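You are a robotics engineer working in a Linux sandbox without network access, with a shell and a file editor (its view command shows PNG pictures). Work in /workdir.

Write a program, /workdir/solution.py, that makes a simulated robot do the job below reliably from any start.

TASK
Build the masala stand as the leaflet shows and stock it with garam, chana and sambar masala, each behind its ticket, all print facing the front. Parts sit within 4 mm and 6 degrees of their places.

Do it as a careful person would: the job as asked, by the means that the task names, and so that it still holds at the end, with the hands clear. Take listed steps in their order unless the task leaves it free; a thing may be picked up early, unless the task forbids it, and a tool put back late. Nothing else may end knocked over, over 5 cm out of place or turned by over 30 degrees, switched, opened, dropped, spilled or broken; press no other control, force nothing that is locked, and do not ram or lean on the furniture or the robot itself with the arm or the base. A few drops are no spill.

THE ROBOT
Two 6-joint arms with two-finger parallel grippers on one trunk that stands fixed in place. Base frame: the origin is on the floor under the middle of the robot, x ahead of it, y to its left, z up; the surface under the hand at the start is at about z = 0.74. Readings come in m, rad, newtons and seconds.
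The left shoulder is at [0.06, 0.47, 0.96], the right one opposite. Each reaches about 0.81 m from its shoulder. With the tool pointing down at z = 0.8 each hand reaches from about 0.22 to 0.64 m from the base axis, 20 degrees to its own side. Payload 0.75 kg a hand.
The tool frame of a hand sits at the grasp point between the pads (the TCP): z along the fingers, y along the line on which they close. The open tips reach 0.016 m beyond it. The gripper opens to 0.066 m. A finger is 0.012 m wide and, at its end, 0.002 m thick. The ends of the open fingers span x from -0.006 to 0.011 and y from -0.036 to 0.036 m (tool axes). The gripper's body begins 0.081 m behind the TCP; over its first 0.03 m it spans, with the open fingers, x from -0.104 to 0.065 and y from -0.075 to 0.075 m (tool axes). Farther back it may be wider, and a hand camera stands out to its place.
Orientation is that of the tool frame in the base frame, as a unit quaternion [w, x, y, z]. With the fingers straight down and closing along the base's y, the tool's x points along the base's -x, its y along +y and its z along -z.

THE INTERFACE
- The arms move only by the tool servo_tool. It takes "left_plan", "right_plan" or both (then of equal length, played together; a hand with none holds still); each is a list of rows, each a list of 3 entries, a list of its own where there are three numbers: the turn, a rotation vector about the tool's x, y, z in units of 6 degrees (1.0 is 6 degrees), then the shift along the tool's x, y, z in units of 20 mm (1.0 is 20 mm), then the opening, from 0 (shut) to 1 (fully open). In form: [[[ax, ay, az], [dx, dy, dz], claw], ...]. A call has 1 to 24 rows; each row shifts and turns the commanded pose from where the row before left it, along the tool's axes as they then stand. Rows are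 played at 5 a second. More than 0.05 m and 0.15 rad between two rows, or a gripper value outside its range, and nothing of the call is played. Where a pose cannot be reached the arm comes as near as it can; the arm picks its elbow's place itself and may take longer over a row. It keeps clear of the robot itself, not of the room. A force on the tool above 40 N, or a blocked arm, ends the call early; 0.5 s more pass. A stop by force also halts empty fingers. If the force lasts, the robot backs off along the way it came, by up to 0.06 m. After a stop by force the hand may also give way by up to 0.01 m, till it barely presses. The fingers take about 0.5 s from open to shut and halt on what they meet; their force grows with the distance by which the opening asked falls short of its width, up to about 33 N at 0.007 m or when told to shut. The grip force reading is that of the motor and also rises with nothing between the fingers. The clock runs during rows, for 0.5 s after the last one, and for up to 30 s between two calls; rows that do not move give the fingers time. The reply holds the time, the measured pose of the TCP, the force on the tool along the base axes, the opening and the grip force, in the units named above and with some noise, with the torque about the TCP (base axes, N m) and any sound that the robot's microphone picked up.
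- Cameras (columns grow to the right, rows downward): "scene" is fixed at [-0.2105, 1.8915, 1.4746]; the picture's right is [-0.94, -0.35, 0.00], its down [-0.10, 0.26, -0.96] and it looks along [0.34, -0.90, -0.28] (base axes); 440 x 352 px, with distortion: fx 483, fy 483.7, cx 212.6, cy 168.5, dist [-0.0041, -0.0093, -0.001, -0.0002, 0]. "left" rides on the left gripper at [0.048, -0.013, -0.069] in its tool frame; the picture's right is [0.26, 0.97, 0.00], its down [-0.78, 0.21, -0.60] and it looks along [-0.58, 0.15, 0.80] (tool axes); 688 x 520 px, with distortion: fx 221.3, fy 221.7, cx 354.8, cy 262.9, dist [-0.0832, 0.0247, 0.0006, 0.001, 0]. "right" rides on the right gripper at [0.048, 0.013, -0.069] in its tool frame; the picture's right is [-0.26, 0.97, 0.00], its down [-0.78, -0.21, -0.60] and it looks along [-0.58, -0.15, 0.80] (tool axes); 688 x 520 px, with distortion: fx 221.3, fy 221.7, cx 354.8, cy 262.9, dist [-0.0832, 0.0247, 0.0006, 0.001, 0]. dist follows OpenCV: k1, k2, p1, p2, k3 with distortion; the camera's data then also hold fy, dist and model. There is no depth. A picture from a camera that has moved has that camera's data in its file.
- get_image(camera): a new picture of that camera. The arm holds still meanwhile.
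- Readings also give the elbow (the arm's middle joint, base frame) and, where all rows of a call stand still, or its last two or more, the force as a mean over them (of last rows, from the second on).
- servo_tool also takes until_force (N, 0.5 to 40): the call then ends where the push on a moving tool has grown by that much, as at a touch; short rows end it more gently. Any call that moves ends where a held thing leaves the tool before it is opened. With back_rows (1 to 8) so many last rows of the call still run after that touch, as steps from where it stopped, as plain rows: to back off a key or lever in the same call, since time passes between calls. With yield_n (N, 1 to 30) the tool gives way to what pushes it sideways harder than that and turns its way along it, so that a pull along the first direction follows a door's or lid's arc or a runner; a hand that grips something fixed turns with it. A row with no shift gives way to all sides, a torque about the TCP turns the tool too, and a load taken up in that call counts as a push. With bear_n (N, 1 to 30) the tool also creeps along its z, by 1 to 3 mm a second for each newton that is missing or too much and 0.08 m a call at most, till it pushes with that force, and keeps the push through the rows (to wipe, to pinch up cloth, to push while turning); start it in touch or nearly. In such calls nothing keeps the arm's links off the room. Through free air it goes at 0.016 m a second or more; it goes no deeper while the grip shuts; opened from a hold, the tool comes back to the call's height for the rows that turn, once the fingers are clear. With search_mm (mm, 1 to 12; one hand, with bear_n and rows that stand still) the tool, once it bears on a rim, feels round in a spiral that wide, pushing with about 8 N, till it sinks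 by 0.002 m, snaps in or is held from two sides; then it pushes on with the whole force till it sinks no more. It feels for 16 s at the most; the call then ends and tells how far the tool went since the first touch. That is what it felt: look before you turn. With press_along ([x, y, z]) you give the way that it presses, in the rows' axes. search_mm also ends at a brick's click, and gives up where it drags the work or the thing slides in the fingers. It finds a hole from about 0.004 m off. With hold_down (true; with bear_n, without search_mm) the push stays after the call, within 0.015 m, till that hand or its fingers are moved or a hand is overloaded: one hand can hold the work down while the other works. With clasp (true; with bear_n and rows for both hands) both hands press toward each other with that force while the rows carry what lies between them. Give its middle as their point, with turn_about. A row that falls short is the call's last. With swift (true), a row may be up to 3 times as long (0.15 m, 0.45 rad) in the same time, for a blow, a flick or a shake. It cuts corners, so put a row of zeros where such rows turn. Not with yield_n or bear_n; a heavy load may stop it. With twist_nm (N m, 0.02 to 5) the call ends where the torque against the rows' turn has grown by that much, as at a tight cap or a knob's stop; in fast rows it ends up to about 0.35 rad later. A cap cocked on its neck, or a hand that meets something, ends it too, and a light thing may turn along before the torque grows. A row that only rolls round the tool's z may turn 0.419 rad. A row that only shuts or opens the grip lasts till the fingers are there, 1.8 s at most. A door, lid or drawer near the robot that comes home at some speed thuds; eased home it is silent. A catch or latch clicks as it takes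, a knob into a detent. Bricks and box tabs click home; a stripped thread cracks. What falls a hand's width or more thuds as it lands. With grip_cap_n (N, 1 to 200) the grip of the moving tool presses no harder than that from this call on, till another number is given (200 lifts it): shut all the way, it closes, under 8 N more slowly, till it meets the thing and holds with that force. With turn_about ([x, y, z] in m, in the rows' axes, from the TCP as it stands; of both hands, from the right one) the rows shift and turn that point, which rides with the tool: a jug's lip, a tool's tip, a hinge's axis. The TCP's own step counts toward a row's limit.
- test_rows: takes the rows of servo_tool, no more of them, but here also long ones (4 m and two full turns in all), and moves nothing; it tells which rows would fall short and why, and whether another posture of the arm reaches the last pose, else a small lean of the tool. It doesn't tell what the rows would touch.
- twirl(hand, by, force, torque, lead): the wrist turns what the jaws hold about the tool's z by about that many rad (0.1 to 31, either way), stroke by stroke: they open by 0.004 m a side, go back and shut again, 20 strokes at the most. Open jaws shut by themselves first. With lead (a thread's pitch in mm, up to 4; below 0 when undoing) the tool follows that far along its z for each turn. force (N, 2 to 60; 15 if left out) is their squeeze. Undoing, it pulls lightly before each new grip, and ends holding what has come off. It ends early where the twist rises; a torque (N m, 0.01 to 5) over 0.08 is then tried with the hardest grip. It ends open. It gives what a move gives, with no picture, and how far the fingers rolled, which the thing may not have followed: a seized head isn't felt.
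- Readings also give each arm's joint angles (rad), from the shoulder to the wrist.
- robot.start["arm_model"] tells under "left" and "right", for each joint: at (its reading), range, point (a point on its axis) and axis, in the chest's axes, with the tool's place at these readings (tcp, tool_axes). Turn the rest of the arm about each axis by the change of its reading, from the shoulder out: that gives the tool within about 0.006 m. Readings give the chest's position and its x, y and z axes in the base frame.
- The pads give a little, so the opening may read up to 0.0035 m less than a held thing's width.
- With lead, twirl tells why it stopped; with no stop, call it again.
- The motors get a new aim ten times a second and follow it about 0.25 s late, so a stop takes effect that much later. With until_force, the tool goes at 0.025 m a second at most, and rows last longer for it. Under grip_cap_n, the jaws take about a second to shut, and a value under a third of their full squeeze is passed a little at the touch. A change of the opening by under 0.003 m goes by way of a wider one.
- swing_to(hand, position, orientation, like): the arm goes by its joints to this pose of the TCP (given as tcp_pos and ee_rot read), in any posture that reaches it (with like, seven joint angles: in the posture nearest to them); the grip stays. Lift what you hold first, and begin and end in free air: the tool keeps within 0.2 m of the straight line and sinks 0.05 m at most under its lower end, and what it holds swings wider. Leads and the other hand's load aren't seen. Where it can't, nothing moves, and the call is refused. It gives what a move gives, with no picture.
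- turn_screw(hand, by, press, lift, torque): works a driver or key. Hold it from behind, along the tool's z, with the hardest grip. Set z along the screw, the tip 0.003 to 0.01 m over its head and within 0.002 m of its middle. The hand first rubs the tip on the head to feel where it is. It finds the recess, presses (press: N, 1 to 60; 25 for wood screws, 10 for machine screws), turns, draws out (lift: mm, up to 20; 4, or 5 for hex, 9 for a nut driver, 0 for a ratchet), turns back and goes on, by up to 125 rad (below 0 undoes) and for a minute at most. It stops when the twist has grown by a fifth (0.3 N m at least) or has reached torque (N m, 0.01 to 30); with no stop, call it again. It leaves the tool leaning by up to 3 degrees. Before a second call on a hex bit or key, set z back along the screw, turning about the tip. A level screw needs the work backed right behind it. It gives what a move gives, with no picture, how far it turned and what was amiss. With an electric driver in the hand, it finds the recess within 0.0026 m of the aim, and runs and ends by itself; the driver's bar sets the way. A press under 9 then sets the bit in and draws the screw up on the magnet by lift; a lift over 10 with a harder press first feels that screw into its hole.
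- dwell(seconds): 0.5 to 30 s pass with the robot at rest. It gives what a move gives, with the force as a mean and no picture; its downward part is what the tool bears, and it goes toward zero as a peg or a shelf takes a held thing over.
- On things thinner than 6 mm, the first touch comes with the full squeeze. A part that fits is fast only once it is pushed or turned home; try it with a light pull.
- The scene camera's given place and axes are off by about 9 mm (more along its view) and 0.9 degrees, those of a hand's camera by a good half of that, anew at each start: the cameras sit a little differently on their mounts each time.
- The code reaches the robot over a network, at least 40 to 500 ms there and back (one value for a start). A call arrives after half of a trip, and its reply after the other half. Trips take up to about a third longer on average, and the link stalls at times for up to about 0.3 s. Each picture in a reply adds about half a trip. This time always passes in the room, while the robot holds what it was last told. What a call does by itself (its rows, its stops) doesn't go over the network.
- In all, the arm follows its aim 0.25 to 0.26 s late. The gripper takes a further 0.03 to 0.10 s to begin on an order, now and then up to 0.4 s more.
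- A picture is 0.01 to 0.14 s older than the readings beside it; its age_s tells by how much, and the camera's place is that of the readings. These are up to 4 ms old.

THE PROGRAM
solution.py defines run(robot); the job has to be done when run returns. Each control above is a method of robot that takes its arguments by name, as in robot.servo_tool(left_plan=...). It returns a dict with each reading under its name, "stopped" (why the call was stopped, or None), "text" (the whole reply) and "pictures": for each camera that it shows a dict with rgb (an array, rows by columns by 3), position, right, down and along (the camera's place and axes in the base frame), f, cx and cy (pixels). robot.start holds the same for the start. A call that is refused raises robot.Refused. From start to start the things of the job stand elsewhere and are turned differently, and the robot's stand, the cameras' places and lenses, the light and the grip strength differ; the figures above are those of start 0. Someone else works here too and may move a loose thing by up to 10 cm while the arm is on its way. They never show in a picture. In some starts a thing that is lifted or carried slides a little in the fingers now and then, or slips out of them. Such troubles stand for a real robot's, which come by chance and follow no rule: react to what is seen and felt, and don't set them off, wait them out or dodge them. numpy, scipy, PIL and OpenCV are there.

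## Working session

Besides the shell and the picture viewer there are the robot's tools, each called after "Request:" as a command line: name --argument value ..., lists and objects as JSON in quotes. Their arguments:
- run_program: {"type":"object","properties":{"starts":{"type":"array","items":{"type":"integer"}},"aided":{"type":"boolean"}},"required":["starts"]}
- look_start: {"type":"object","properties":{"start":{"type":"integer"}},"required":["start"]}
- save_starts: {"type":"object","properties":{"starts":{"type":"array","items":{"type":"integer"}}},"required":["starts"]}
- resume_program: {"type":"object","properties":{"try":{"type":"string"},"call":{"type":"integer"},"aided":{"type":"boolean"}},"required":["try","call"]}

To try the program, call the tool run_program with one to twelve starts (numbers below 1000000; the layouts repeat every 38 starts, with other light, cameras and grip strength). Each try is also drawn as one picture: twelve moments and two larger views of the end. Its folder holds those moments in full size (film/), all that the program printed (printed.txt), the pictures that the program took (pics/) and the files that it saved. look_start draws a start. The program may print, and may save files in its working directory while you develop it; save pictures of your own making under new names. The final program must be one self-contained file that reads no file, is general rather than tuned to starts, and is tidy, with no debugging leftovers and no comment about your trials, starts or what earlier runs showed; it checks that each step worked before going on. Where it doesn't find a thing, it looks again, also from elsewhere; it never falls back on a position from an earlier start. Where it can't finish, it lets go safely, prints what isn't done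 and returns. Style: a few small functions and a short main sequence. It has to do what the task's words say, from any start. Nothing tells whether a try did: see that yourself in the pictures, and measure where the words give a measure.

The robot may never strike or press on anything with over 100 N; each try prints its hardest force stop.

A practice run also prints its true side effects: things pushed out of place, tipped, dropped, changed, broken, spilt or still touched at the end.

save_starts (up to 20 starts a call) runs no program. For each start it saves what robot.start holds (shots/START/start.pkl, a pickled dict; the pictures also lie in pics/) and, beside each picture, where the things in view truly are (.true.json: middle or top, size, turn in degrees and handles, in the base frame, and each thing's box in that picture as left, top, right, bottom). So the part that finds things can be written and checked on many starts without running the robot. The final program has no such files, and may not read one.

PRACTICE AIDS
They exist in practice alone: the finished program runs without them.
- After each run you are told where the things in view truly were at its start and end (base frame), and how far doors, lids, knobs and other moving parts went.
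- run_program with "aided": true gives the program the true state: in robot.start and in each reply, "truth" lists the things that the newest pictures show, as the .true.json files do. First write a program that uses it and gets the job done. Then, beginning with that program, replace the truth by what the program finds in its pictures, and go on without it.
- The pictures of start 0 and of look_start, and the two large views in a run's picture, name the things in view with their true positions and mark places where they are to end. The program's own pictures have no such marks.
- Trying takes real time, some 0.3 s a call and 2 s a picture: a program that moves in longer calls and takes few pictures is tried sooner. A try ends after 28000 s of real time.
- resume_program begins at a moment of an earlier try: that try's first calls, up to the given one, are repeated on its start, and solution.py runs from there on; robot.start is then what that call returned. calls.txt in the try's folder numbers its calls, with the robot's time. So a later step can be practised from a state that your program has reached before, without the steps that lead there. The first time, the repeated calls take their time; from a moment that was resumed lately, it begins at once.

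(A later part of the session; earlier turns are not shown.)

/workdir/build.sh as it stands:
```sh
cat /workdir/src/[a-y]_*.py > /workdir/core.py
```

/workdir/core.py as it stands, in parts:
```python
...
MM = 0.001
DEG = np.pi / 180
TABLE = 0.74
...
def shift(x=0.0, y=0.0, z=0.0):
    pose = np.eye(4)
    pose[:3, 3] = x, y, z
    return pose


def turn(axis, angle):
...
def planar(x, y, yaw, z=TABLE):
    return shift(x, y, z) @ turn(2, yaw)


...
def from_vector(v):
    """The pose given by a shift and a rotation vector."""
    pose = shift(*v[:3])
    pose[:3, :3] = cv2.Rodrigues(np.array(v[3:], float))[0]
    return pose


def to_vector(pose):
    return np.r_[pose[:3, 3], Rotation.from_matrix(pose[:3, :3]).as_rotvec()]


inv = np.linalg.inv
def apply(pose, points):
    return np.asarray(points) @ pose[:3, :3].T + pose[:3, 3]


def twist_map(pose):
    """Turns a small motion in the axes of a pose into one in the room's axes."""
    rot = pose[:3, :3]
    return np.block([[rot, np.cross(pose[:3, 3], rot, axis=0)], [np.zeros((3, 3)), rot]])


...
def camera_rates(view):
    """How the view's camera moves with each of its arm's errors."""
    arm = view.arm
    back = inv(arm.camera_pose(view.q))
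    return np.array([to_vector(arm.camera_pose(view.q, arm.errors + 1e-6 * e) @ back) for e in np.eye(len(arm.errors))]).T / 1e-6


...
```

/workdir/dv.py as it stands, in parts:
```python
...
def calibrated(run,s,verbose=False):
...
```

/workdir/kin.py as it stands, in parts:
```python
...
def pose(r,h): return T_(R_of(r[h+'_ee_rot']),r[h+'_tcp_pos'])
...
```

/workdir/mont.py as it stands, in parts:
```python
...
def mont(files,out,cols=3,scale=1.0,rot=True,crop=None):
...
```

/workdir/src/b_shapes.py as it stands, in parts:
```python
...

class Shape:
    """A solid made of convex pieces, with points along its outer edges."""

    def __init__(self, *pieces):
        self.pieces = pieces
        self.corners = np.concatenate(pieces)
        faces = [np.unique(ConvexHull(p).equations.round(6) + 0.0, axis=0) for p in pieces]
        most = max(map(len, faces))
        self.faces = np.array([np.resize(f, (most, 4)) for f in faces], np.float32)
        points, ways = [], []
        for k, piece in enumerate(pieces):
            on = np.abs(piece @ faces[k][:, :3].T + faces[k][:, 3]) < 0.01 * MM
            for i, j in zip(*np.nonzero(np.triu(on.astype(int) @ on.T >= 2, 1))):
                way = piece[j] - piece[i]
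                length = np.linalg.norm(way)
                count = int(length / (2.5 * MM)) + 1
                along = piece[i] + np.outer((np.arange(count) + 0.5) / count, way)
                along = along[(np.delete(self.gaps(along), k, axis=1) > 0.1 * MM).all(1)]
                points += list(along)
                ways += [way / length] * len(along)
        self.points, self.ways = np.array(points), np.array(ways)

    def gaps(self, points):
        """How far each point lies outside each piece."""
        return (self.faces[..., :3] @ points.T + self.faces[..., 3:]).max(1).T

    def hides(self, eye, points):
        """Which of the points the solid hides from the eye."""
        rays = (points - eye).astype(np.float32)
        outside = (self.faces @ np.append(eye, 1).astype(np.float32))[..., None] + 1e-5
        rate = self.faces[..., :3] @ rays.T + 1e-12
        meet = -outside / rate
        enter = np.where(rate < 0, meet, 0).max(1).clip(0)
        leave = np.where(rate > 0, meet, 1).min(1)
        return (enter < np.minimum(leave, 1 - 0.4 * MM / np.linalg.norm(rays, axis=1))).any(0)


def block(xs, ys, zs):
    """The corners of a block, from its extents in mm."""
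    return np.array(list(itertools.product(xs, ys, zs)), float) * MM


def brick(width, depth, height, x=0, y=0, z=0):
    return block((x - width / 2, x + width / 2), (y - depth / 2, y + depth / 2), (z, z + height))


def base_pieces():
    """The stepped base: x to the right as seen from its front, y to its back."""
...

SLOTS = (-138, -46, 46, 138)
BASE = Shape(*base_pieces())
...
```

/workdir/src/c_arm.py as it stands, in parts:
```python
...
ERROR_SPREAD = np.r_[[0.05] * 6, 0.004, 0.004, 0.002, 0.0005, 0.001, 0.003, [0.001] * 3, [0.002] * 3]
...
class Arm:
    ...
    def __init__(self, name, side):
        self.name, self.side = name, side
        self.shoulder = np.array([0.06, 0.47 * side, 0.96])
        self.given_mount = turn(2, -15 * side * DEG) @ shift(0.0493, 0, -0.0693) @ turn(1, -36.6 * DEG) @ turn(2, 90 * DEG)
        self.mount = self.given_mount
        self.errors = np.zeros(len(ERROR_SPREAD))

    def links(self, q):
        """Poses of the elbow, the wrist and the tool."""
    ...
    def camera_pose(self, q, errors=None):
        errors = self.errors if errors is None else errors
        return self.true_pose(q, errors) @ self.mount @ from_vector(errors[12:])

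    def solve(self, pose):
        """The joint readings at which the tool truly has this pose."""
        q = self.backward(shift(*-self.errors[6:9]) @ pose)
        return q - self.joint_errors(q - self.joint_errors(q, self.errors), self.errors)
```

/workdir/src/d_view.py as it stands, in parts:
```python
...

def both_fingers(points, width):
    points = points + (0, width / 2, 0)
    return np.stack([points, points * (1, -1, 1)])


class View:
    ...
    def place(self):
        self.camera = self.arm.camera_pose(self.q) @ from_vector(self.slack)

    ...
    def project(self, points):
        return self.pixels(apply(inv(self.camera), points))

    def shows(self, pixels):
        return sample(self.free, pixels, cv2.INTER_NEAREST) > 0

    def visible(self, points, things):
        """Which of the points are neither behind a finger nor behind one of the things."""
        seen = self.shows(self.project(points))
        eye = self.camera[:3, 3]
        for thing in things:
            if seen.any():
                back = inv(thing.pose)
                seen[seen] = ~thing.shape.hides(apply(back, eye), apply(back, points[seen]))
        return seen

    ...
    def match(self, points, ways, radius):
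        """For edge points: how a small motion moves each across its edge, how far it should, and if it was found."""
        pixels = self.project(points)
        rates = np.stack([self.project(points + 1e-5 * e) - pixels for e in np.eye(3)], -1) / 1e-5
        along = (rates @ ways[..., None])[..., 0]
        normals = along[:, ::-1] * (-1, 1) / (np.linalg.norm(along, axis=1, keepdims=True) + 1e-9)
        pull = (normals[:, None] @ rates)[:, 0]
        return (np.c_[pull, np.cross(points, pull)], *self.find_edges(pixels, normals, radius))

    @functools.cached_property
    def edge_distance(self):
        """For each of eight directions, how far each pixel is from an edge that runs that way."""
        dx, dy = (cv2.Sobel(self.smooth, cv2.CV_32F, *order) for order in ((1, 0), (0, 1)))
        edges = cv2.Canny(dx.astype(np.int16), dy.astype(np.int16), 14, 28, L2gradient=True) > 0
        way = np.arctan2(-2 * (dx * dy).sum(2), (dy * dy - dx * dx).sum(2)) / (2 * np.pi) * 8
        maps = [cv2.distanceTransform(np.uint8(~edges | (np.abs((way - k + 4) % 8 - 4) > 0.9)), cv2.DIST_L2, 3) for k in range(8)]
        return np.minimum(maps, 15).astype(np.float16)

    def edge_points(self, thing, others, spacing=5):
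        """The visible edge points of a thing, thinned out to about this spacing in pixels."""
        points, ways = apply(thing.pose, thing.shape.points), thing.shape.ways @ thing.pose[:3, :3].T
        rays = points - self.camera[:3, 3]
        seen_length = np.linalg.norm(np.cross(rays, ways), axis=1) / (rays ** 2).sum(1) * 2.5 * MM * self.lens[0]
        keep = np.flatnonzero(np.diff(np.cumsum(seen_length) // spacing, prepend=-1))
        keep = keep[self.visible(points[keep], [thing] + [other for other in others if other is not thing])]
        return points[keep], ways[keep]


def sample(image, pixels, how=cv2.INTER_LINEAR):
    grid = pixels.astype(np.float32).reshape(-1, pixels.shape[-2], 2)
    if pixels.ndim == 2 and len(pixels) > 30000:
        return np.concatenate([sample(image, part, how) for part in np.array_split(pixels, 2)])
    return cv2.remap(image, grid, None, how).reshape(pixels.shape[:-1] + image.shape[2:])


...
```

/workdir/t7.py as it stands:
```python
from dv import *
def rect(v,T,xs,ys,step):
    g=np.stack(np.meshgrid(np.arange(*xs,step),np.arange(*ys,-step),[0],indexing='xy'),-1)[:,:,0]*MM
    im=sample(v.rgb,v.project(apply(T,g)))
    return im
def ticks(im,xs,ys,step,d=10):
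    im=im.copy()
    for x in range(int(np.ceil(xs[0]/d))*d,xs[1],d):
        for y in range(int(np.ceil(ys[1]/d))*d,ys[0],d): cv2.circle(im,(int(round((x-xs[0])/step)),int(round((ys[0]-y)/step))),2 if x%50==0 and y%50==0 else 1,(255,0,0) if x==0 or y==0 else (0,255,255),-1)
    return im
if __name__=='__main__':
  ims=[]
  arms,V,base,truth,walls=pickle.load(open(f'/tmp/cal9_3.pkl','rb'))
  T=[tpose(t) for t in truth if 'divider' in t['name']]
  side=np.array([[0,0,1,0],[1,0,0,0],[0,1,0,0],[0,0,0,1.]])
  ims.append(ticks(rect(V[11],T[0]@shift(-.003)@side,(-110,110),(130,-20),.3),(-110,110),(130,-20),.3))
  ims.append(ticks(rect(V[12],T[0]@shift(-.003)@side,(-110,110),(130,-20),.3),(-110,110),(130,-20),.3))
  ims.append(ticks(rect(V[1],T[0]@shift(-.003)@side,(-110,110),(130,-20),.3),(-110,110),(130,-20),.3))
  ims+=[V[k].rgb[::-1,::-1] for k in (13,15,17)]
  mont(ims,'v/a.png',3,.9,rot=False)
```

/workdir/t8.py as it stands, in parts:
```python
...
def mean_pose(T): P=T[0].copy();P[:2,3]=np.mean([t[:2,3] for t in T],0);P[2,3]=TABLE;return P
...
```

View /workdir/v/a.png

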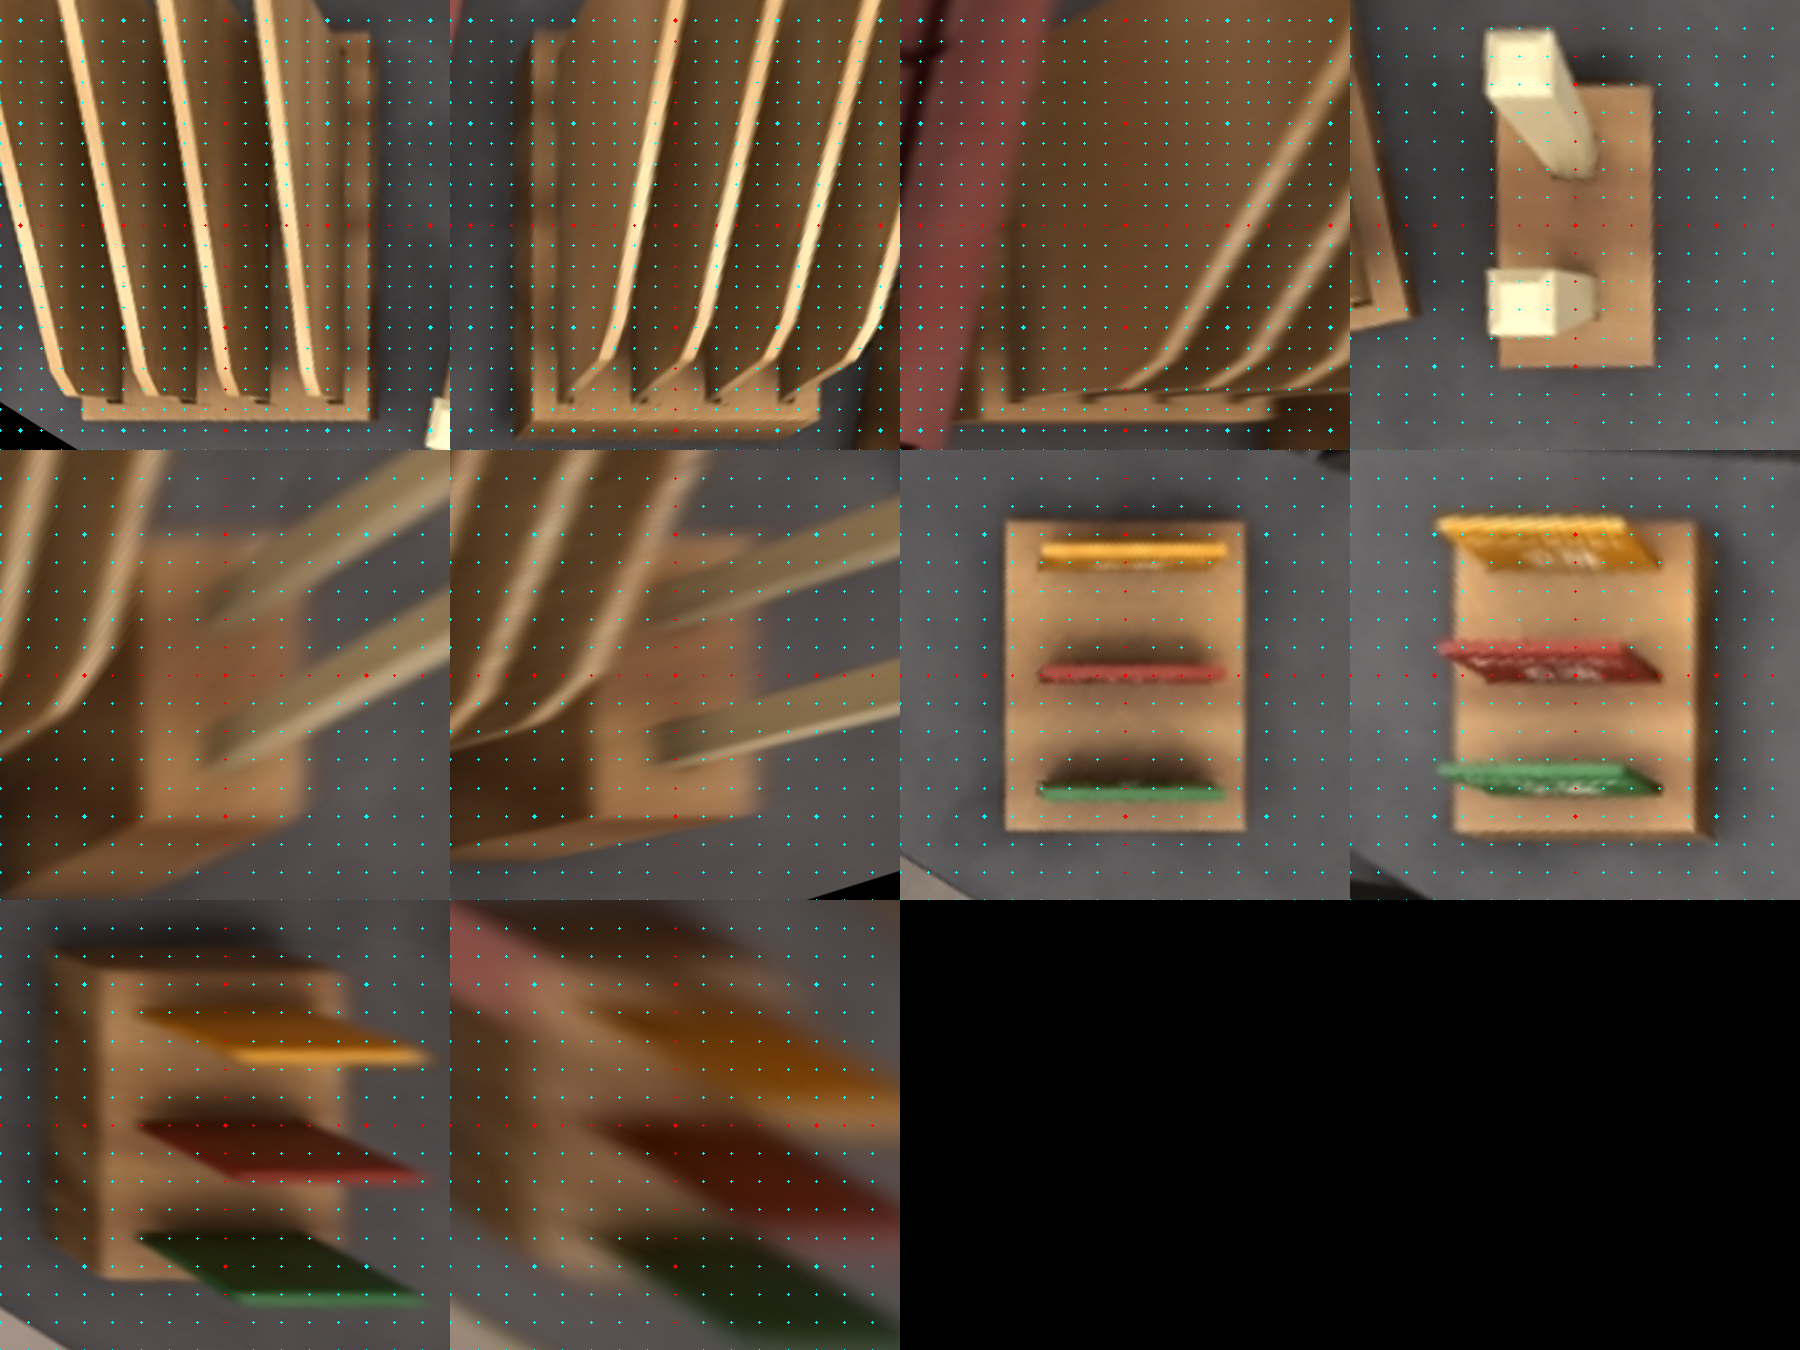

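```bash
cd /workdir; cat > t9.py <<'E'
from t8 import *
import collections
st=collections.defaultdict(list)
for s in (0,1,3,7,11,20):
    arms,V,base,th=pickle.load(open(f'/tmp/ref9_{s}.pkl','rb'));_,_,_,truth,walls=pickle.load(open(f'/tmp/cal9_{s}.pkl','rb'))
    W={}
    for a,w in zip(arms,walls):
        px=w[0].rgb[20:150].reshape(-1,3);W[a.name]=np.median(px,0)
    print(s,W)
    names=[t['name'] for t in truth if 'base' not in t['name']]
    items=[]
    for t,n in zip(th,names):
        if t.name=='box': items.append((n.split()[1],apply(t.pose,[[x,y,.11] for x in (-.03,0,.03) for y in (-.014,.014)])))
        if t.name=='sign': items.append(('sign',apply(t.pose,[[x,0,.07] for x in (-.1,0,.1)])))
        if t.name=='rail': items.append(('rail',apply(t.pose,[[x,0,.02] for x in (-.14,-.046,.046,.14)])))
        if t.name=='post': items.append(('post',apply(t.pose,[[0,0,.185]])))
        if t.name=='divider': items.append(('divside',apply(t.pose,[[x,y,.05] for x in (-.0031,.0031) for y in (-.05,0,.05)])))
    items.append(('base',apply(base.pose,[[x,y,z] for x in (-.09,0,.09) for y,z in ((-.1,.016),(-.05,.022),(0,.047),(.06,.072),(.1,.08))])))
    items.append(('tholder',apply(mean_pose([t.pose for t in th if t.name=='price']),[[x,y,.02] for x in (-.036,0,.036) for y in (-.02,.02)])))
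    items.append(('table',np.array([[.8,base.pose[1,3]+y,.74] for y in (-.3,-.1)]+[[.33,base.pose[1,3]-.55,.74]])))
    for v in V:
        for n,P in items:
            ok=v.visible(P,th+[base])&(np.linalg.norm(P-v.camera[:3,3],axis=1)<.55)
            if ok.any():
                c=sample(v.rgb,v.project(P[ok]))/W[v.arm.name]*200;hsv=cv2.cvtColor(np.float32(c[None]),cv2.COLOR_RGB2HSV)[0];hsv[:,0]=(hsv[:,0]+60)%360-60;hsv[:,1]*=100;st[n]+=list(hsv)
for n in st: print('%8s'%n,len(st[n]),*np.percentile(st[n],[2,15,50,85,98],axis=0).T.round())
arms,V,base,th=pickle.load(open(f'/tmp/ref9_11.pkl','rb'));ims=[]
front=np.array([[1,0,0,0],[0,0,-1,-.019],[0,1,0,0],[0,0,0,1.]])
for s in (0,3,11):
  arms,V,base,th=pickle.load(open(f'/tmp/ref9_{s}.pkl','rb'))
  for t in [t for t in th if t.name=='box'][:4]:
    for F in (t.pose@front,t.pose@turn(2,np.pi)@front):
        c=apply(F,[[0,.09,0],[0,.05,0]]);o=[(-(v.camera[:3,3]-c[0])@F[:3,2]/np.linalg.norm(v.camera[:3,3]-c[0])**2,k) for k,v in enumerate(V) if v.visible(c,th).all()]
        if o and min(o)[0]<-1: ims.append(rect(V[min(o)[1]],F,(-45,45),(115,-5),.5))
    c=apply(t.pose,[[0,0,.11]]);o=[((c[0]-v.camera[:3,3])[2]/np.linalg.norm(v.camera[:3,3]-c[0])**2,k) for k,v in enumerate(V) if v.visible(c,th).all()]
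    ims.append(rect(V[min(o)[1]],t.pose@shift(z=.11),(-45,45),(30,-30),.5))
mont(ims,'v/a.png',10,1,rot=False)
E
python3 t9.py
```

```text
0 {'left': array([225., 216., 201.]), 'right': array([184., 165., 150.])}
1 {'left': array([219., 200., 185.]), 'right': array([182., 168., 159.])}
3 {'left': array([219., 200., 185.]), 'right': array([209., 197., 186.])}
7 {'left': array([215., 195., 186.]), 'right': array([214., 207., 207.])}
11 {'left': array([244., 224., 201.]), 'right': array([206., 191., 169.])}
20 {'left': array([190., 175., 162.]), 'right': array([205., 195., 182.])}
 divside 309 [29. 30. 32. 33. 35.] [39. 44. 55. 61. 67.] [ 58.  69.  88. 120. 145.]
    sign 94 [-8. -2.  1.  3.  4.] [23. 30. 40. 45. 47.] [104. 116. 133. 148. 163.]
    rail 107 [ 54.  60.  73.  97. 163.] [ 6.  7. 11. 15. 17.] [209. 219. 240. 257. 272.]
   chana 263 [38. 39. 41. 45. 77.] [14. 63. 77. 87. 93.] [190. 209. 227. 254. 268.]
   garam 316 [ -8.   5.   7.   8. 145.] [11. 60. 68. 77. 81.] [143. 153. 169. 186. 251.]
  sambar 195 [125. 129. 131. 133. 137.] [37. 47. 51. 58. 62.] [111. 120. 130. 149. 173.]
    base 451 [-2.  1.  3.  5.  6.] [31. 40. 43. 46. 50.] [ 69.  83. 100. 122. 144.]
 tholder 141 [29. 31. 33. 34. 35.] [30. 35. 41. 45. 48.] [122. 138. 169. 193. 212.]
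   table 51 [ -7. 221. 226. 230. 239.] [ 5.  7.  9. 11. 20.] [ 63.  72.  88. 109. 130.]
    post 25 [ 52.  57.  64.  81. 158.] [ 6. 10. 14. 17. 19.] [200. 215. 234. 251. 256.]
```

View /workdir/v/a.png

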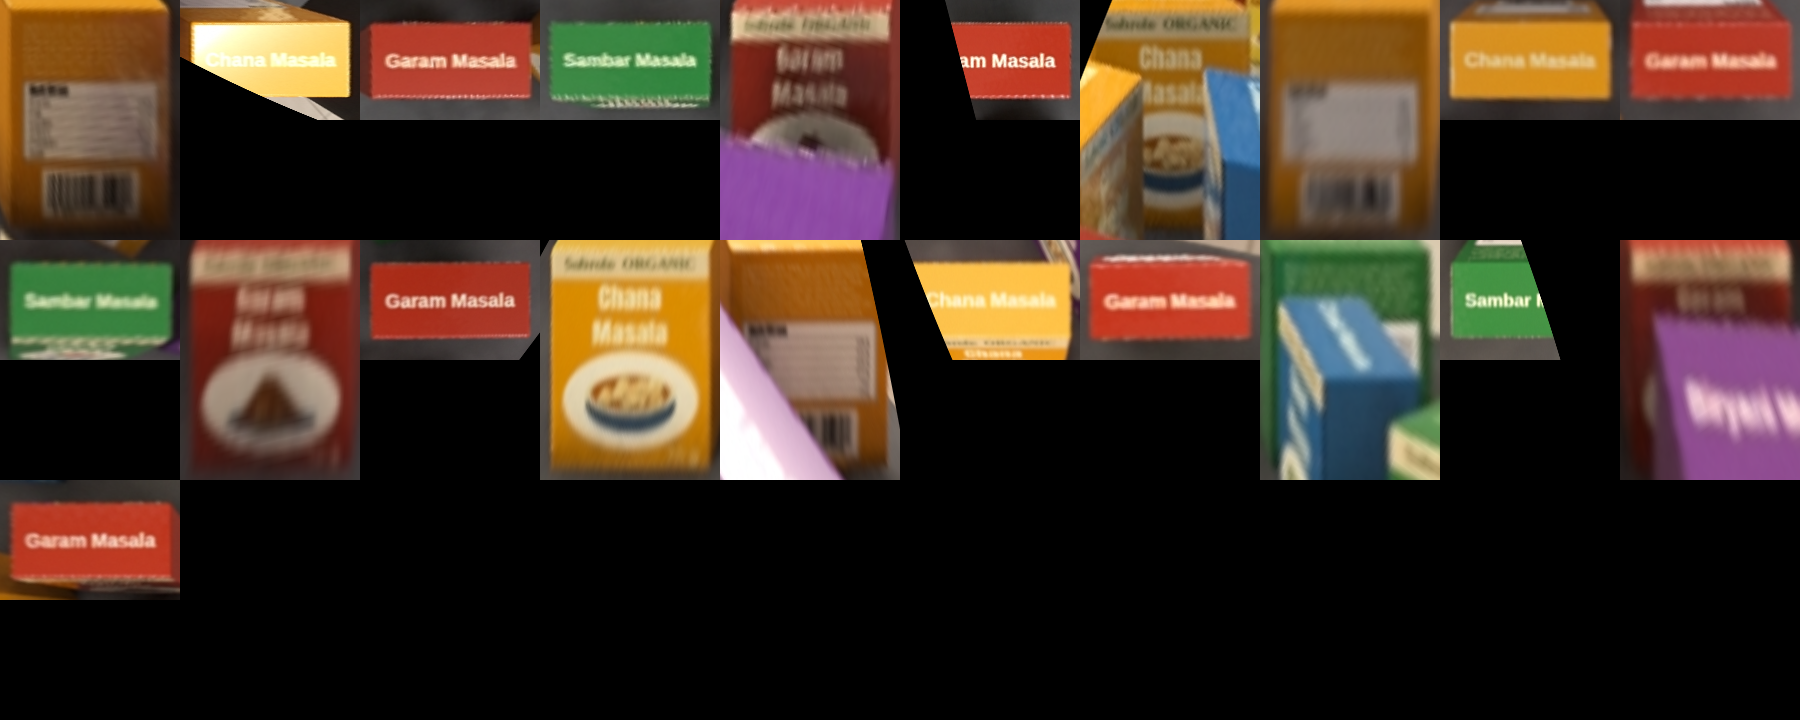

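```bash
cd /workdir; python3 - <<'E'
p='src/b_shapes.py';s=open(p).read()
a=s.index('class Shape');b=s.index('    def gaps')
s=s[:a]+'''class Shape:
    """A solid made of convex pieces."""

    def __init__(self, *pieces):
        self.pieces = pieces
        self.corners = np.concatenate(pieces)
        self.low, self.high = self.corners.min(0), self.corners.max(0)
        self.planes = [np.unique(ConvexHull(piece).equations.round(6) + 0.0, axis=0) for piece in pieces]
        most = max(map(len, self.planes))
        self.faces = np.array([np.resize(planes, (most, 4)) for planes in self.planes], np.float32)

    @functools.cached_property
    def edges(self):
        """Points along the outer edges, and the way that the edge runs at each."""
        points, ways = [], []
        for k, (piece, planes) in enumerate(zip(self.pieces, self.planes)):
            on = np.abs(piece @ planes[:, :3].T + planes[:, 3]) < 0.01 * MM
            for i, j in zip(*np.nonzero(np.triu(on.astype(int) @ on.T >= 2, 1))):
                way = piece[j] - piece[i]
                count = int(np.linalg.norm(way) / EDGE_STEP) + 1
                along = piece[i] + np.outer((np.arange(count) + 0.5) / count, way)
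                along = along[(np.delete(self.gaps(along), k, axis=1) > 0.1 * MM).all(1)]
                points += list(along)
                ways += [way / np.linalg.norm(way)] * len(along)
        return np.array(points), np.array(ways)

'''+s[b:]
a=s.index('SLOTS = (')
s=s[:a]+'''def rail_pieces():
    cuts = [-156] + [x + side for x in LANES.values() for side in (-30.8, 30.8)] + [156]
    bars = [block((-156, 156), ys, (0, 20)) for ys in ((-12, -2.5), (2.5, 12))]
    return bars + [block(xs, (-2.5, 2.5), (0, top)) for xs, top in zip(zip(cuts, cuts[1:]), itertools.cycle((20, 6)))]


EDGE_STEP = 2.5 * MM
SLOTS = (-138, -46, 46, 138)
LANES = {"garam": -92, "chana": 0, "sambar": 92}
BASE = Shape(*base_pieces())
DIVIDER = Shape(np.array([(x, y, z) for x in (-3, 3)
                          for y, z in ((-85, 0), (85, 0), (85, 112), (59, 112), (-75, 60), (-85, 50))]) * MM)
RAIL = Shape(*rail_pieces())
TICKET = Shape(brick(60, 4, 42))
BOX = Shape(brick(80, 38, 110))
POST = Shape(np.r_[brick(14, 14, 180, z=2.5), brick(9, 9, 185)])
SIGN = Shape(brick(306, 24, 70))
DIVIDER_RACK, TICKET_RACK, POST_RACK = Shape(brick(140, 190, 22)), Shape(brick(85, 110, 20)), Shape(brick(55, 100, 40))


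class Thing:
    """Something in the room, perhaps riding on a carrier. Its origin is the middle of its underside."""

    def __init__(self, name, shape, pose, carrier=None):
        self.name, self.shape, self.carrier, self.local = name, shape, carrier, pose

    @property
    def pose(self):
        return self.carrier.pose @ self.local if self.carrier else self.local

    def put(self, pose, carrier):
        self.carrier, self.local = carrier, inv(carrier.pose) @ pose if carrier else pose

    def rides(self, other):
        return self is other or isinstance(self.carrier, Thing) and self.carrier.rides(other)


'''
open(p,'w').write(s)
p='src/d_view.py';s=open(p).read()
s=s.replace("points, ways = apply(thing.pose, thing.shape.points), thing.shape.ways @ thing.pose[:3, :3].T","points, ways = apply(thing.pose, thing.shape.edges[0]), thing.shape.edges[1] @ thing.pose[:3, :3].T")
s=s.replace("* 2.5 * MM * self.lens[0]","* EDGE_STEP * self.lens[0]")
s=s.replace("def edge_points(self, thing, others, spacing=5)","def edge_points(self, thing, scene, spacing=5)").replace("[thing] + [other for other in others if other is not thing])]","{thing, *scene})]")
s=s.replace('''        for thing in things:
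            if seen.any():
                back = inv(thing.pose)
                seen[seen] = ~thing.shape.hides(apply(back, eye), apply(back, points[seen]))
''','''        for thing in things:
            back = inv(thing.pose)
            seen[seen] = ~thing.shape.hides(apply(back, eye), apply(back, points[seen]))
''')
s=s.replace('''    @functools.cached_property
    def edge_distance''','''    @functools.cached_property
    def hsv(self):
        """Hue from -60 to 300, saturation and brightness, all against the colour of the wall."""
        hsv = cv2.cvtColor(cv2.GaussianBlur(self.rgb, (0, 0), 0.7) / self.arm.white, cv2.COLOR_RGB2HSV)
        hsv[..., 0] = (hsv[..., 0] + 60) % 360 - 60
        return hsv

    def coloured(self, colour):
        return cv2.inRange(self.hsv, *np.float32(COLOURS[colour]).T) > 0

    @functools.cached_property
    def edge_distance''')
s=s.replace('''def both_fingers''','''# Ranges of hue, saturation and brightness.
COLOURS = {"maroon": [(-15, 12), (0.2, 0.57), (0.2, 0.9)], "wood": [(22, 39), (0.25, 0.72), (0.2, 1.1)],
           "cream": [(45, 150), (0.04, 0.3), (0.85, 2)], "garam": [(-10, 15), (0.55, 1), (0.3, 2)],
           "chana": [(35, 60), (0.5, 1), (0.4, 2)], "sambar": [(105, 155), (0.3, 1), (0.15, 2)],
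           "other": [(170, 300), (0.35, 1), (0.3, 2)], "table": [(-60, 300), (0, 0.22), (0.12, 0.68)],
           "paper": [(-60, 300), (0, 0.2), (0.8, 2)]}


def both_fingers''',1)
open(p,'w').write(s)
p='src/b_shapes.py';s=open(p).read()
s=s.replace('''        rays = (points - eye).astype(np.float32)
''','''        if not len(points) or (np.maximum(eye, points.max(0)) < self.low).any() or (np.minimum(eye, points.min(0)) > self.high).any():
            return np.zeros(len(points), bool)
        rays = (points - eye).astype(np.float32)
''')
open(p,'w').write(s)
p='src/c_arm.py';s=open(p).read()
s=s.replace("        self.errors = np.zeros(len(ERROR_SPREAD))\n","        self.errors = np.zeros(len(ERROR_SPREAD))\n        self.white = np.ones(3, np.float32)\n")
open(p,'w').write(s)
E
cat > src/e_fit.py <<'E'
# ---------------------------------------------------------------- fitting shapes to pictures

def spread(along, height, tip, yaw):
    """How far something may be off, in mm and degrees, along and about its own axes."""
    return np.array([along * MM, along * MM, height * MM, tip * DEG, tip * DEG, yaw * DEG]) + 1e-7


FIXED, STEADY, ON_TABLE = spread(0, 0, 0, 0), spread(0.4, 0.4, 0.07, 0.07), spread(10, 0, 0, 10)


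def camera_rates(view):
    """How the view's camera moves with each of its arm's errors."""
    arm = view.arm
    back = inv(arm.camera_pose(view.q))
    steps = np.eye(len(arm.errors)) * 1e-6
    return np.array([to_vector(arm.camera_pose(view.q, arm.errors + step) @ back) for step in steps]).T / 1e-6


def adjust(views, spreads, scene=(), radii=(4, 3, 2, 1.5), slack=STEADY, arms=()):
    """Moves things, cameras and the errors of the named arms until the edges agree with the pictures.

    spreads names the things to fit. Returns for each the share of its visible edge points that lie on an edge."""
    things, scene = list(spreads), {*spreads, *scene}
    widths = [*spreads.values()] + [slack] * len(views) + [ERROR_SPREAD] * len(arms)
    scale = np.concatenate(widths)
    column = dict(zip([*things, *views, *arms], np.split(np.arange(len(scale)), np.cumsum([len(w) for w in widths]))))
    state = np.concatenate([np.zeros(6 * len(things))] + [view.slack for view in views] + [arm.errors for arm in arms])

    def motion(item):
        """How a thing or a view's camera moves with the unknowns."""
        rates = np.zeros((6, len(scale)))
        if item in column:
            rates[:, column[item]] = twist_map(item.camera if item in views else item.pose)
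        if item in views and item.arm in arms:
            rates[:, column[item.arm]] = camera_rates(item)
        return rates + motion(item.carrier) if isinstance(item, Thing) else rates

    for radius in radii:
        terms, hits = [], {thing: [] for thing in things}
        for view in views:
            own = motion(view)
            for thing in things:
                points, ways = view.edge_points(thing, scene)
                if len(points):
                    rows, offsets, found = view.match(points, ways, radius)
                    hits[thing] += list(found & (np.abs(offsets) < 0.8))
                    terms.append((motion(thing) - own * (thing.carrier is not view.arm), rows[found], offsets[found]))
        step = np.zeros(len(scale))
        for softness in (radius, radius / 2, radius / 4):
            matrix, target = np.diag(scale ** -2), -state * scale ** -2
            for rates, rows, offsets in terms:
                weighted = rows.T / (1 + ((offsets - rows @ (rates @ step)) / softness) ** 2)
                matrix += rates.T @ (weighted @ rows) @ rates
                target += rates.T @ (weighted @ offsets)
            step = scale * np.linalg.solve(matrix * np.outer(scale, scale), scale * target)
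        state = state + step
        for thing in things:
            thing.local = thing.local @ from_vector(step[column[thing]])
        for arm in arms:
            arm.errors = state[column[arm]]
        for view in views:
            view.slack = state[column[view]]
            view.place()
    return {thing: sum(hit) / (len(hit) + 5) for thing, hit in hits.items()}


def scan(thing, views, scene, span, step, turns, tolerance):
    """Slides and turns a thing, with what rides on it, over the table; returns its best pose at each turn, best first."""
    line = np.arange(-span, span + step / 2, step)
    moves = np.array([(x, y, 0) for x in line for y in line])
    group = {thing} | {other for other in scene if other.rides(thing)}
    start, results = thing.pose, []
    for angle in turns:
        thing.put(start @ turn(2, angle), thing.carrier)
        total, count = np.zeros(len(moves)), 10
        for view, member in itertools.product(views, group):
            points, ways = view.edge_points(member, {*scene, *group}, spacing=10)
            if len(points):
                along = view.project(points + 1e-4 * ways) - view.project(points)
                way = np.round(np.arctan2(along[:, 1], along[:, 0]) / np.pi * 8).astype(int) % 8
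                u, v = np.moveaxis(view.project(points + moves[:, None]).round().astype(int), -1, 0)
                u, v = u.clip(0, view.free.shape[1] - 1), v.clip(0, view.free.shape[0] - 1)
                near = 1 - np.minimum(view.edge_distance[way, v, u] / np.float32(4 * tolerance), 1)
                total += np.where(view.free[v, u], near, 0.25).sum(1)
                count += len(points)
        results.append((total.max() / count, shift(*moves[total.argmax()]) @ thing.pose))
    thing.put(start, thing.carrier)
    return [pose for _, pose in sorted(results, key=lambda result: -result[0])]


def lock_on(base, view, turns):
    """Finds the base near its pose in a view whose camera may be far off; returns how well, and where it shows."""
    best = 0, base.pose
    for pose in scan(base, [view], [], 0.048, 0.004, turns, 7)[:6]:
        trial = Thing(base.name, base.shape, pose)
        share = adjust([view], {trial: spread(20, 15, 3, 6)}, [], (8, 7, 6, 5, 4, 3, 2, 2), FIXED)[trial]
        if share > best[0] and len(view.edge_points(trial, [])[0]) > 150:
            best = share, trial.pose
    return best


E
sed -i 's/return np.minimum(maps, 15).astype(np.float16)/return np.uint8(np.minimum(maps, 15) * 4 + 0.5)/; s/how far each pixel is from an edge that runs that way/how far each pixel is from an edge that runs that way, in quarter pixels/' src/d_view.py
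cat > src/f_find.py <<'E'
# ---------------------------------------------------------------- finding things

CELL = 0.003
GRID_X, GRID_Y = np.arange(0.12, 1.0, CELL), np.arange(-0.95, 0.95, CELL)
# For each kind: its shape, its colour, and the height at which a cut through it shows that colour from all sides.
KINDS = {"base": (BASE, "maroon", 0.03), "sign": (SIGN, "maroon", 0.07), "rail": (RAIL, "cream", 0.02),
         "divider rack": (DIVIDER_RACK, "wood", 0.022), "ticket rack": (TICKET_RACK, "wood", 0.02),
         "post rack": (POST_RACK, "wood", 0.04), **{colour: (BOX, colour, 0.11) for colour in (*LANES, "other")}}
RACKED = {"divider rack": ("divider", DIVIDER, [shift(x * MM, 0, 0.006) for x in (-54, -18, 18, 54)]),
          "ticket rack": ("ticket", TICKET, [shift(0, y * MM, 0.006) for y in (-40, 0, 40)]),
          "post rack": ("post", POST, [shift(0, y * MM, 0.006) for y in (-25, 25)])}


def votes(views, colour, height, scene=()):
    """A map of the level at this height: the share of the views in which each cell has the colour."""
    cells = np.stack(np.meshgrid(GRID_X, GRID_Y, [TABLE + height], indexing="ij"), -1)[:, :, 0]
    yes, seen = np.zeros((2, *cells.shape[:2]), np.float32)
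    for view in views:
        rays = cells - view.camera[:3, 3]
        steep = (-rays[..., 2] / np.linalg.norm(rays, axis=2) - 0.35).clip(0)
        pixels = view.project(cells)
        weight = steep * view.shows(pixels)
        yes += weight * sample(np.float32(view.coloured(colour)), pixels)
        seen += weight
    for thing in scene:
        if thing.pose[2, 3] + thing.shape.high[2] > TABLE + height - 0.03:
            outline = (apply(thing.pose, thing.shape.corners)[:, 1::-1] - (GRID_Y[0], GRID_X[0])) / CELL
            cv2.fillConvexPoly(yes, cv2.convexHull(outline.round().astype(np.int32)), 0)
    return yes / (seen + 0.03)


def candidates(views, kind, scene, count):
    """Poses at which a patch of the kind's colour and size lies, likeliest first."""
    shape, colour, height = KINDS[kind]
    chart = votes(views, colour, height, scene)
    if shape in (BOX, RAIL):
        chart = cv2.morphologyEx(chart, cv2.MORPH_CLOSE, np.ones((4, 4)))
    half = shape.high[:2]
    line = np.arange(-(size := int((np.hypot(*half) + 0.012) / CELL)), size + 1) * CELL
    angles, scores = np.arange(0, 180, 3 if half[0] > 0.1 else 6) * DEG, []
    for angle in angles:
        local = np.stack(np.meshgrid(line, line, indexing="ij"), -1) @ turn(2, angle)[:2, :2]
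        outside = (np.abs(local) - half).max(2)
        inner, ring = outside < 0, (outside > 0.003) & (outside < 0.012)
        scores.append(cv2.filter2D(chart, -1, np.float32(inner / inner.sum() - 0.6 * ring / ring.sum())))
    score, way = np.max(scores, 0), np.argmax(scores, 0)
    for _ in range(count):
        i, j = np.unravel_index(score.argmax(), score.shape)
        if score[i, j] < 0.2:
            return
        yield planar(GRID_X[i], GRID_Y[j], angles[way[i, j]])
        score[np.hypot(GRID_X[:, None] - GRID_X[i], GRID_Y - GRID_Y[j]) < 0.035] = 0


def pin_down(thing, views, scene, span=0.009, turns=(-6, -3, 0, 3, 6)):
    """Settles a thing, with what rides on it, from a rough pose; returns how well it fits the pictures."""
    group = {thing} | {other for other in scene if other.rides(thing)}
    views = sorted(views, key=lambda view: -len(view.edge_points(thing, [])[0]))[:5]
    thing.put(scan(thing, views, scene, span, 0.0015, np.array(turns) * DEG, 4)[0], thing.carrier)
    shares = adjust(views, {member: FIXED for member in group} | {thing: ON_TABLE}, scene, (3, 2, 2, 1.5))
    return np.mean(list(shares.values()))


def discover(views, kind, scene, wanted):
    """Adds to the scene up to so many things of a kind that the views show."""
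    for pose in candidates(views, kind, scene, wanted + 2):
        group = [Thing(kind, KINDS[kind][0], pose)]
        if kind in RACKED:
            name, shape, seats = RACKED[kind]
            group += [Thing(name, shape, seat, group[0]) for seat in seats]
        turns = {"divider rack": [a + b for a in (0, 180) for b in (-6, -3, 0, 3, 6)]}.get(kind, (-6, -3, 0, 3, 6))
        share = pin_down(group[0], views, scene + group, 0.018 if kind in RACKED else 0.009, turns)
        print(kind, pose[:2, 3].round(3) * 1e3, round(share, 2))
        if share > 0.5 and wanted:
            scene += group
            wanted -= 1


def face_colours(thing, views, scene, xs, zs, y):
    """Hue, saturation and brightness at points of a face, from every view that sees them well."""
    points = apply(thing.pose, np.array([(x, y, z) for x in xs for z in zs]) * MM)
    colours = [np.zeros((0, 3))]
    for view in views:
        ray = view.camera[:3, 3] - points.mean(0)
        seen = view.visible(points, scene)
        if seen.any() and ray @ thing.pose[:3, 1] * np.sign(y) > 0.7 * ray @ ray:
            colours.append(sample(view.hsv, view.project(points[seen]), cv2.INTER_NEAREST))
    return np.concatenate(colours)


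E
cat > t10.py <<'E'
from dv import *
import sys
def load(run,s):
    arms,V,base,truth,walls=calibrated(run,s)
    for a,w in zip(arms,walls): a.white=np.float32(np.median(w[0].rgb[20:150].reshape(-1,3),0))
    return arms,V,base,truth
for s in map(int,sys.argv[1:]):
    arms,V,base,truth=load(9,s);scene=[base];t=time.time()
    for kind,n in (('other',2),('garam',3),('chana',3),('sambar',3),('sign',1),('rail',1),('divider rack',1),('post rack',1),('ticket rack',1)):
        discover(V,kind,scene,n)
    print(s,len(scene),time.time()-t)
    print([round(1e3*min(np.linalg.norm(t.pose[:2,3]-tr['centre'][:2]) for t in scene),1) for tr in truth])
E
sh build.sh; python3 t10.py 0 1 3 7 11 20 | tr '\n' ';' | sed 's/\];/]\n/g; s/np.float64//g'
```

```text
other [522. 316.] 0.74;other [378. 202.] 0.77;other [522. 352.] 0.4;other [ 294. -647.] 0.08;garam [303. 277.] 0.64;garam [ 321. -428.] 0.88;garam [441. 220.] 0.81;garam [ 336. -461.] 0.27;garam [300. 313.] 0.31;chana [609. 292.] 0.76;chana [438. 352.] 0.75;chana [300. 169.] 0.82;chana [597. 325.] 0.28;chana [435. 316.] 0.21;sambar [333. 382.] 0.74;sambar [606. 424.] 0.84;sambar [528. 193.] 0.84;sambar [333. 418.] 0.31;sambar [582. 451.] 0.4;sign [363. -59.] 0.92;sign [357. -95.] 0.79;sign [369. -23.] 0.76;rail [294. -47.] 0.97;rail [294. -83.] 0.74;rail [294. -11.] 0.77;divider rack [ 573. -326.] 0.92;divider rack [ 540. -338.] 0.27;divider rack [ 606. -338.] 0.21;post rack [ 456. -464.] 0.88;post rack [ 372. -269.] 0.21;post rack [ 306. -287.] 0.27;ticket rack [ 342. -275.] 0.85;ticket rack [ 375. -287.] 0.22;ticket rack [ 342. -311.] 0.64;0 26 8.68330979347229;[(0.0), (0.5), (0.5), (0.6), (0.5), (0.2), (0.6), (0.7), (0.5), (0.7), (0.3), (0.5), (0.2), (1.2), (1.3), (0.1), (1.8), (0.7), (1.1)]
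other [573. 418.] 0.69;other [429. 304.] 0.72;other [ 225. -632.] 0.07;other [ 324. -827.] 0.05;garam [333. 469.] 0.8;garam [ 366. -464.] 0.82;garam [492. 298.] 0.8;garam [312. 439.] 0.39;garam [ 345. -494.] 0.23;chana [516. 415.] 0.86;chana [354. 331.] 0.83;chana [687. 292.] 0.81;chana [354. 367.] 0.34;chana [354. 295.] 0.29;sambar [573. 292.] 0.83;sambar [429. 409.] 0.81;sambar [678. 457.] 0.87;sambar [552. 262.] 0.37;sambar [432. 373.] 0.53;sign [417.   1.] 0.88;sign [414. -35.] 0.66;sign [420.  37.] 0.74;rail [327.  91.] 0.88;rail [327. 127.] 0.71;rail [324.  55.] 0.71;divider rack [ 663. -212.] 0.79;divider rack [ 630. -200.] 0.3;divider rack [ 696. -224.] 0.52;post rack [ 510. -380.] 0.89;post rack [ 426. -254.] 0.16;post rack [ 390. -263.] 0.18;ticket rack [ 393. -263.] 0.78;ticket rack [ 426. -251.] 0.22;ticket rack [ 387. -227.] 0.52;1 26 8.810528755187988;[(0.0), (0.9), (0.9), (1.6), (0.9), (1.1), (2.1), (1.0), (1.0), (1.1), (0.9), (1.4), (0.3), (1.2), (0.2), (0.6)]
other [525. 316.] 0.69;other [378. 202.] 0.73;other [522. 352.] 0.43;other [ 558. -872.] 0.15;garam [351. 427.] 0.71;garam [ 681. -518.] 0.79;garam [462. 172.] 0.75;garam [ 669. -485.] 0.34;garam [333. 460.] 0.21;chana [636. 172.] 0.77;chana [486. 439.] 0.7;chana [450. 301.] 0.89;chana [624. 205.] 0.26;chana [ 426. -950.] 0.26;sambar [612. 343.] 0.7;sambar [540. 181.] 0.79;sambar [363. 307.] 0.75;sambar [357. 343.] 0.42;sambar [540. 217.] 0.32;sign [342. -32.] 0.93;sign [345. -68.] 0.73;sign [342.   4.] 0.78;rail [273. -86.] 0.9;rail [ 273. -122.] 0.72;rail [273. -50.] 0.67;divider rack [ 573. -338.] 0.88;divider rack [ 540. -350.] 0.25;divider rack [ 606. -353.] 0.17;post rack [ 495. -482.] 0.88;post rack [ 312. -401.] 0.23;post rack [ 525. -461.] 0.34;ticket rack [ 339. -380.] 0.85;ticket rack [ 363.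 -353.] 0.23;ticket rack [ 324. -347.] 0.58;3 26 8.99543046951294;[(0.0), (1.0), (1.5), (1.0), (1.5), (2.2), (2.2), (0.8), (0.6), (1.7), (1.6), (1.7), (2.9), (2.7), (1.6), (0.7), (1.3), (1.5), (1.8)]
other [522. 421.] 0.68;other [378. 304.] 0.57;other [ 321. -818.] 0.03;other [ 225. -617.] 0.11;garam [ 468. -395.] 0.78;garam [306. 475.] 0.8;garam [ 456. -362.] 0.28;garam [441. 331.] 0.81;garam [312. 511.] 0.38;chana [309. 337.] 0.71;chana [654. 445.] 0.72;chana [600. 253.] 0.85;chana [ 513. -950.] 0.34;chana [621. 457.] 0.43;sambar [600. 343.] 0.7;sambar [444. 472.] 0.78;sambar [510. 274.] 0.77;sambar [495. 241.] 0.36;sambar [423. 442.] 0.39;sign [339.  28.] 0.87;sign [345.  -8.] 0.74;sign [333.  67.] 0.67;rail [273.  19.] 0.8;rail [273. -17.] 0.64;rail [273.  55.] 0.59;divider rack [ 522. -230.] 0.9;divider rack [ 489. -218.] 0.27;divider rack [ 558. -230.] 0.21;post rack [ 609. -398.] 0.89;post rack [ 363. -254.] 0.2;post rack [ 297. -275.] 0.26;ticket rack [ 330. -260.] 0.79;ticket rack [ 330. -296.] 0.54;ticket rack [ 294. -260.] 0.58;7 26 9.127751588821411;[(0.0), (0.8), (0.8), (0.8), (0.8), (0.9), (1.5), (0.6), (0.7), (0.5), (0.2), (0.3), (0.9), (0.3), (1.6), (1.5)]
other [573. 370.] 0.78;other [429. 253.] 0.72;other [ 576. -677.] 0.22;other [564. 406.] 0.27;garam [327. 388.] 0.71;garam [ 405. -422.] 0.74;garam [489. 256.] 0.75;garam [321. 424.] 0.42;garam [ 384. -392.] 0.33;chana [696. 382.] 0.7;chana [345. 220.] 0.82;chana [447. 358.] 0.86;chana [318. 244.] 0.32;chana [672. 409.] 0.21;sambar [369. 517.] 0.81;sambar [603. 487.] 0.85;sambar [603. 271.] 0.84;sambar [567. 493.] 0.29;sambar [582. 301.] 0.5;sign [396. -50.] 0.88;sign [393. -86.] 0.74;sign [399. -14.] 0.74;rail [330. -11.] 0.79;rail [330.  25.] 0.62;rail [330. -47.] 0.61;divider rack [ 567. -272.] 0.89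;divider rack [ 603. -272.] 0.16;divider rack [ 534. -284.] 0.27;post rack [ 537. -443.] 0.87;post rack [ 414. -278.] 0.24;post rack [ 348. -284.] 0.3;ticket rack [ 381. -284.] 0.85;ticket rack [ 417. -281.] 0.64;ticket rack [ 378. -248.] 0.54;11 26 9.455551147460938;[(0.0), (2.0), (1.8), (2.4), (2.2), (1.6), (1.9), (0.6), (0.8), (1.0), (1.4), (0.7), (1.8), (1.6), (0.7), (1.0)]
other [573. 169.] 0.75;other [429.  58.] 0.64;other [ 573. -809.] 0.16;other [ 576. -872.] 0.19;garam [ 717. -446.] 0.79;garam [468. 169.] 0.75;garam [360. 250.] 0.64;garam [ 696. -416.] 0.27;garam [432. 163.] 0.34;chana [519. 328.] 0.68;chana [645. -56.] 0.84;chana [351. 100.] 0.76;chana [609. -56.] 0.22;chana [495. 355.] 0.32;sambar [672. 235.] 0.8;sambar [507.  76.] 0.85;sambar [651.  34.] 0.75;sambar [633.  67.] 0.19;sambar [642. 256.] 0.25;sign [ 417. -161.] 0.91;sign [ 402. -194.] 0.81;sign [ 432. -128.] 0.81;rail [ 309. -167.] 0.87;rail [ 306. -131.] 0.66;rail [ 309. -203.] 0.68;divider rack [ 570. -482.] 0.86;divider rack [ 540. -461.] 0.26;divider rack [ 606. -482.] 0.54;post rack [ 522. -617.] 0.87;post rack [ 405. -383.] 0.23;post rack [ 348. -425.] 0.22;ticket rack [ 378. -407.] 0.73;ticket rack [ 411. -395.] 0.21;ticket rack [ 366. -374.] 0.49;20 26 9.064281225204468;[(0.0), (0.1), (0.1), (0.1), (0.1), (1.1), (1.3), (0.2), (0.9), (1.1), (1.0), (1.2), (1.3), (3.4), (1.0), (1.6), (3.8)]
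```

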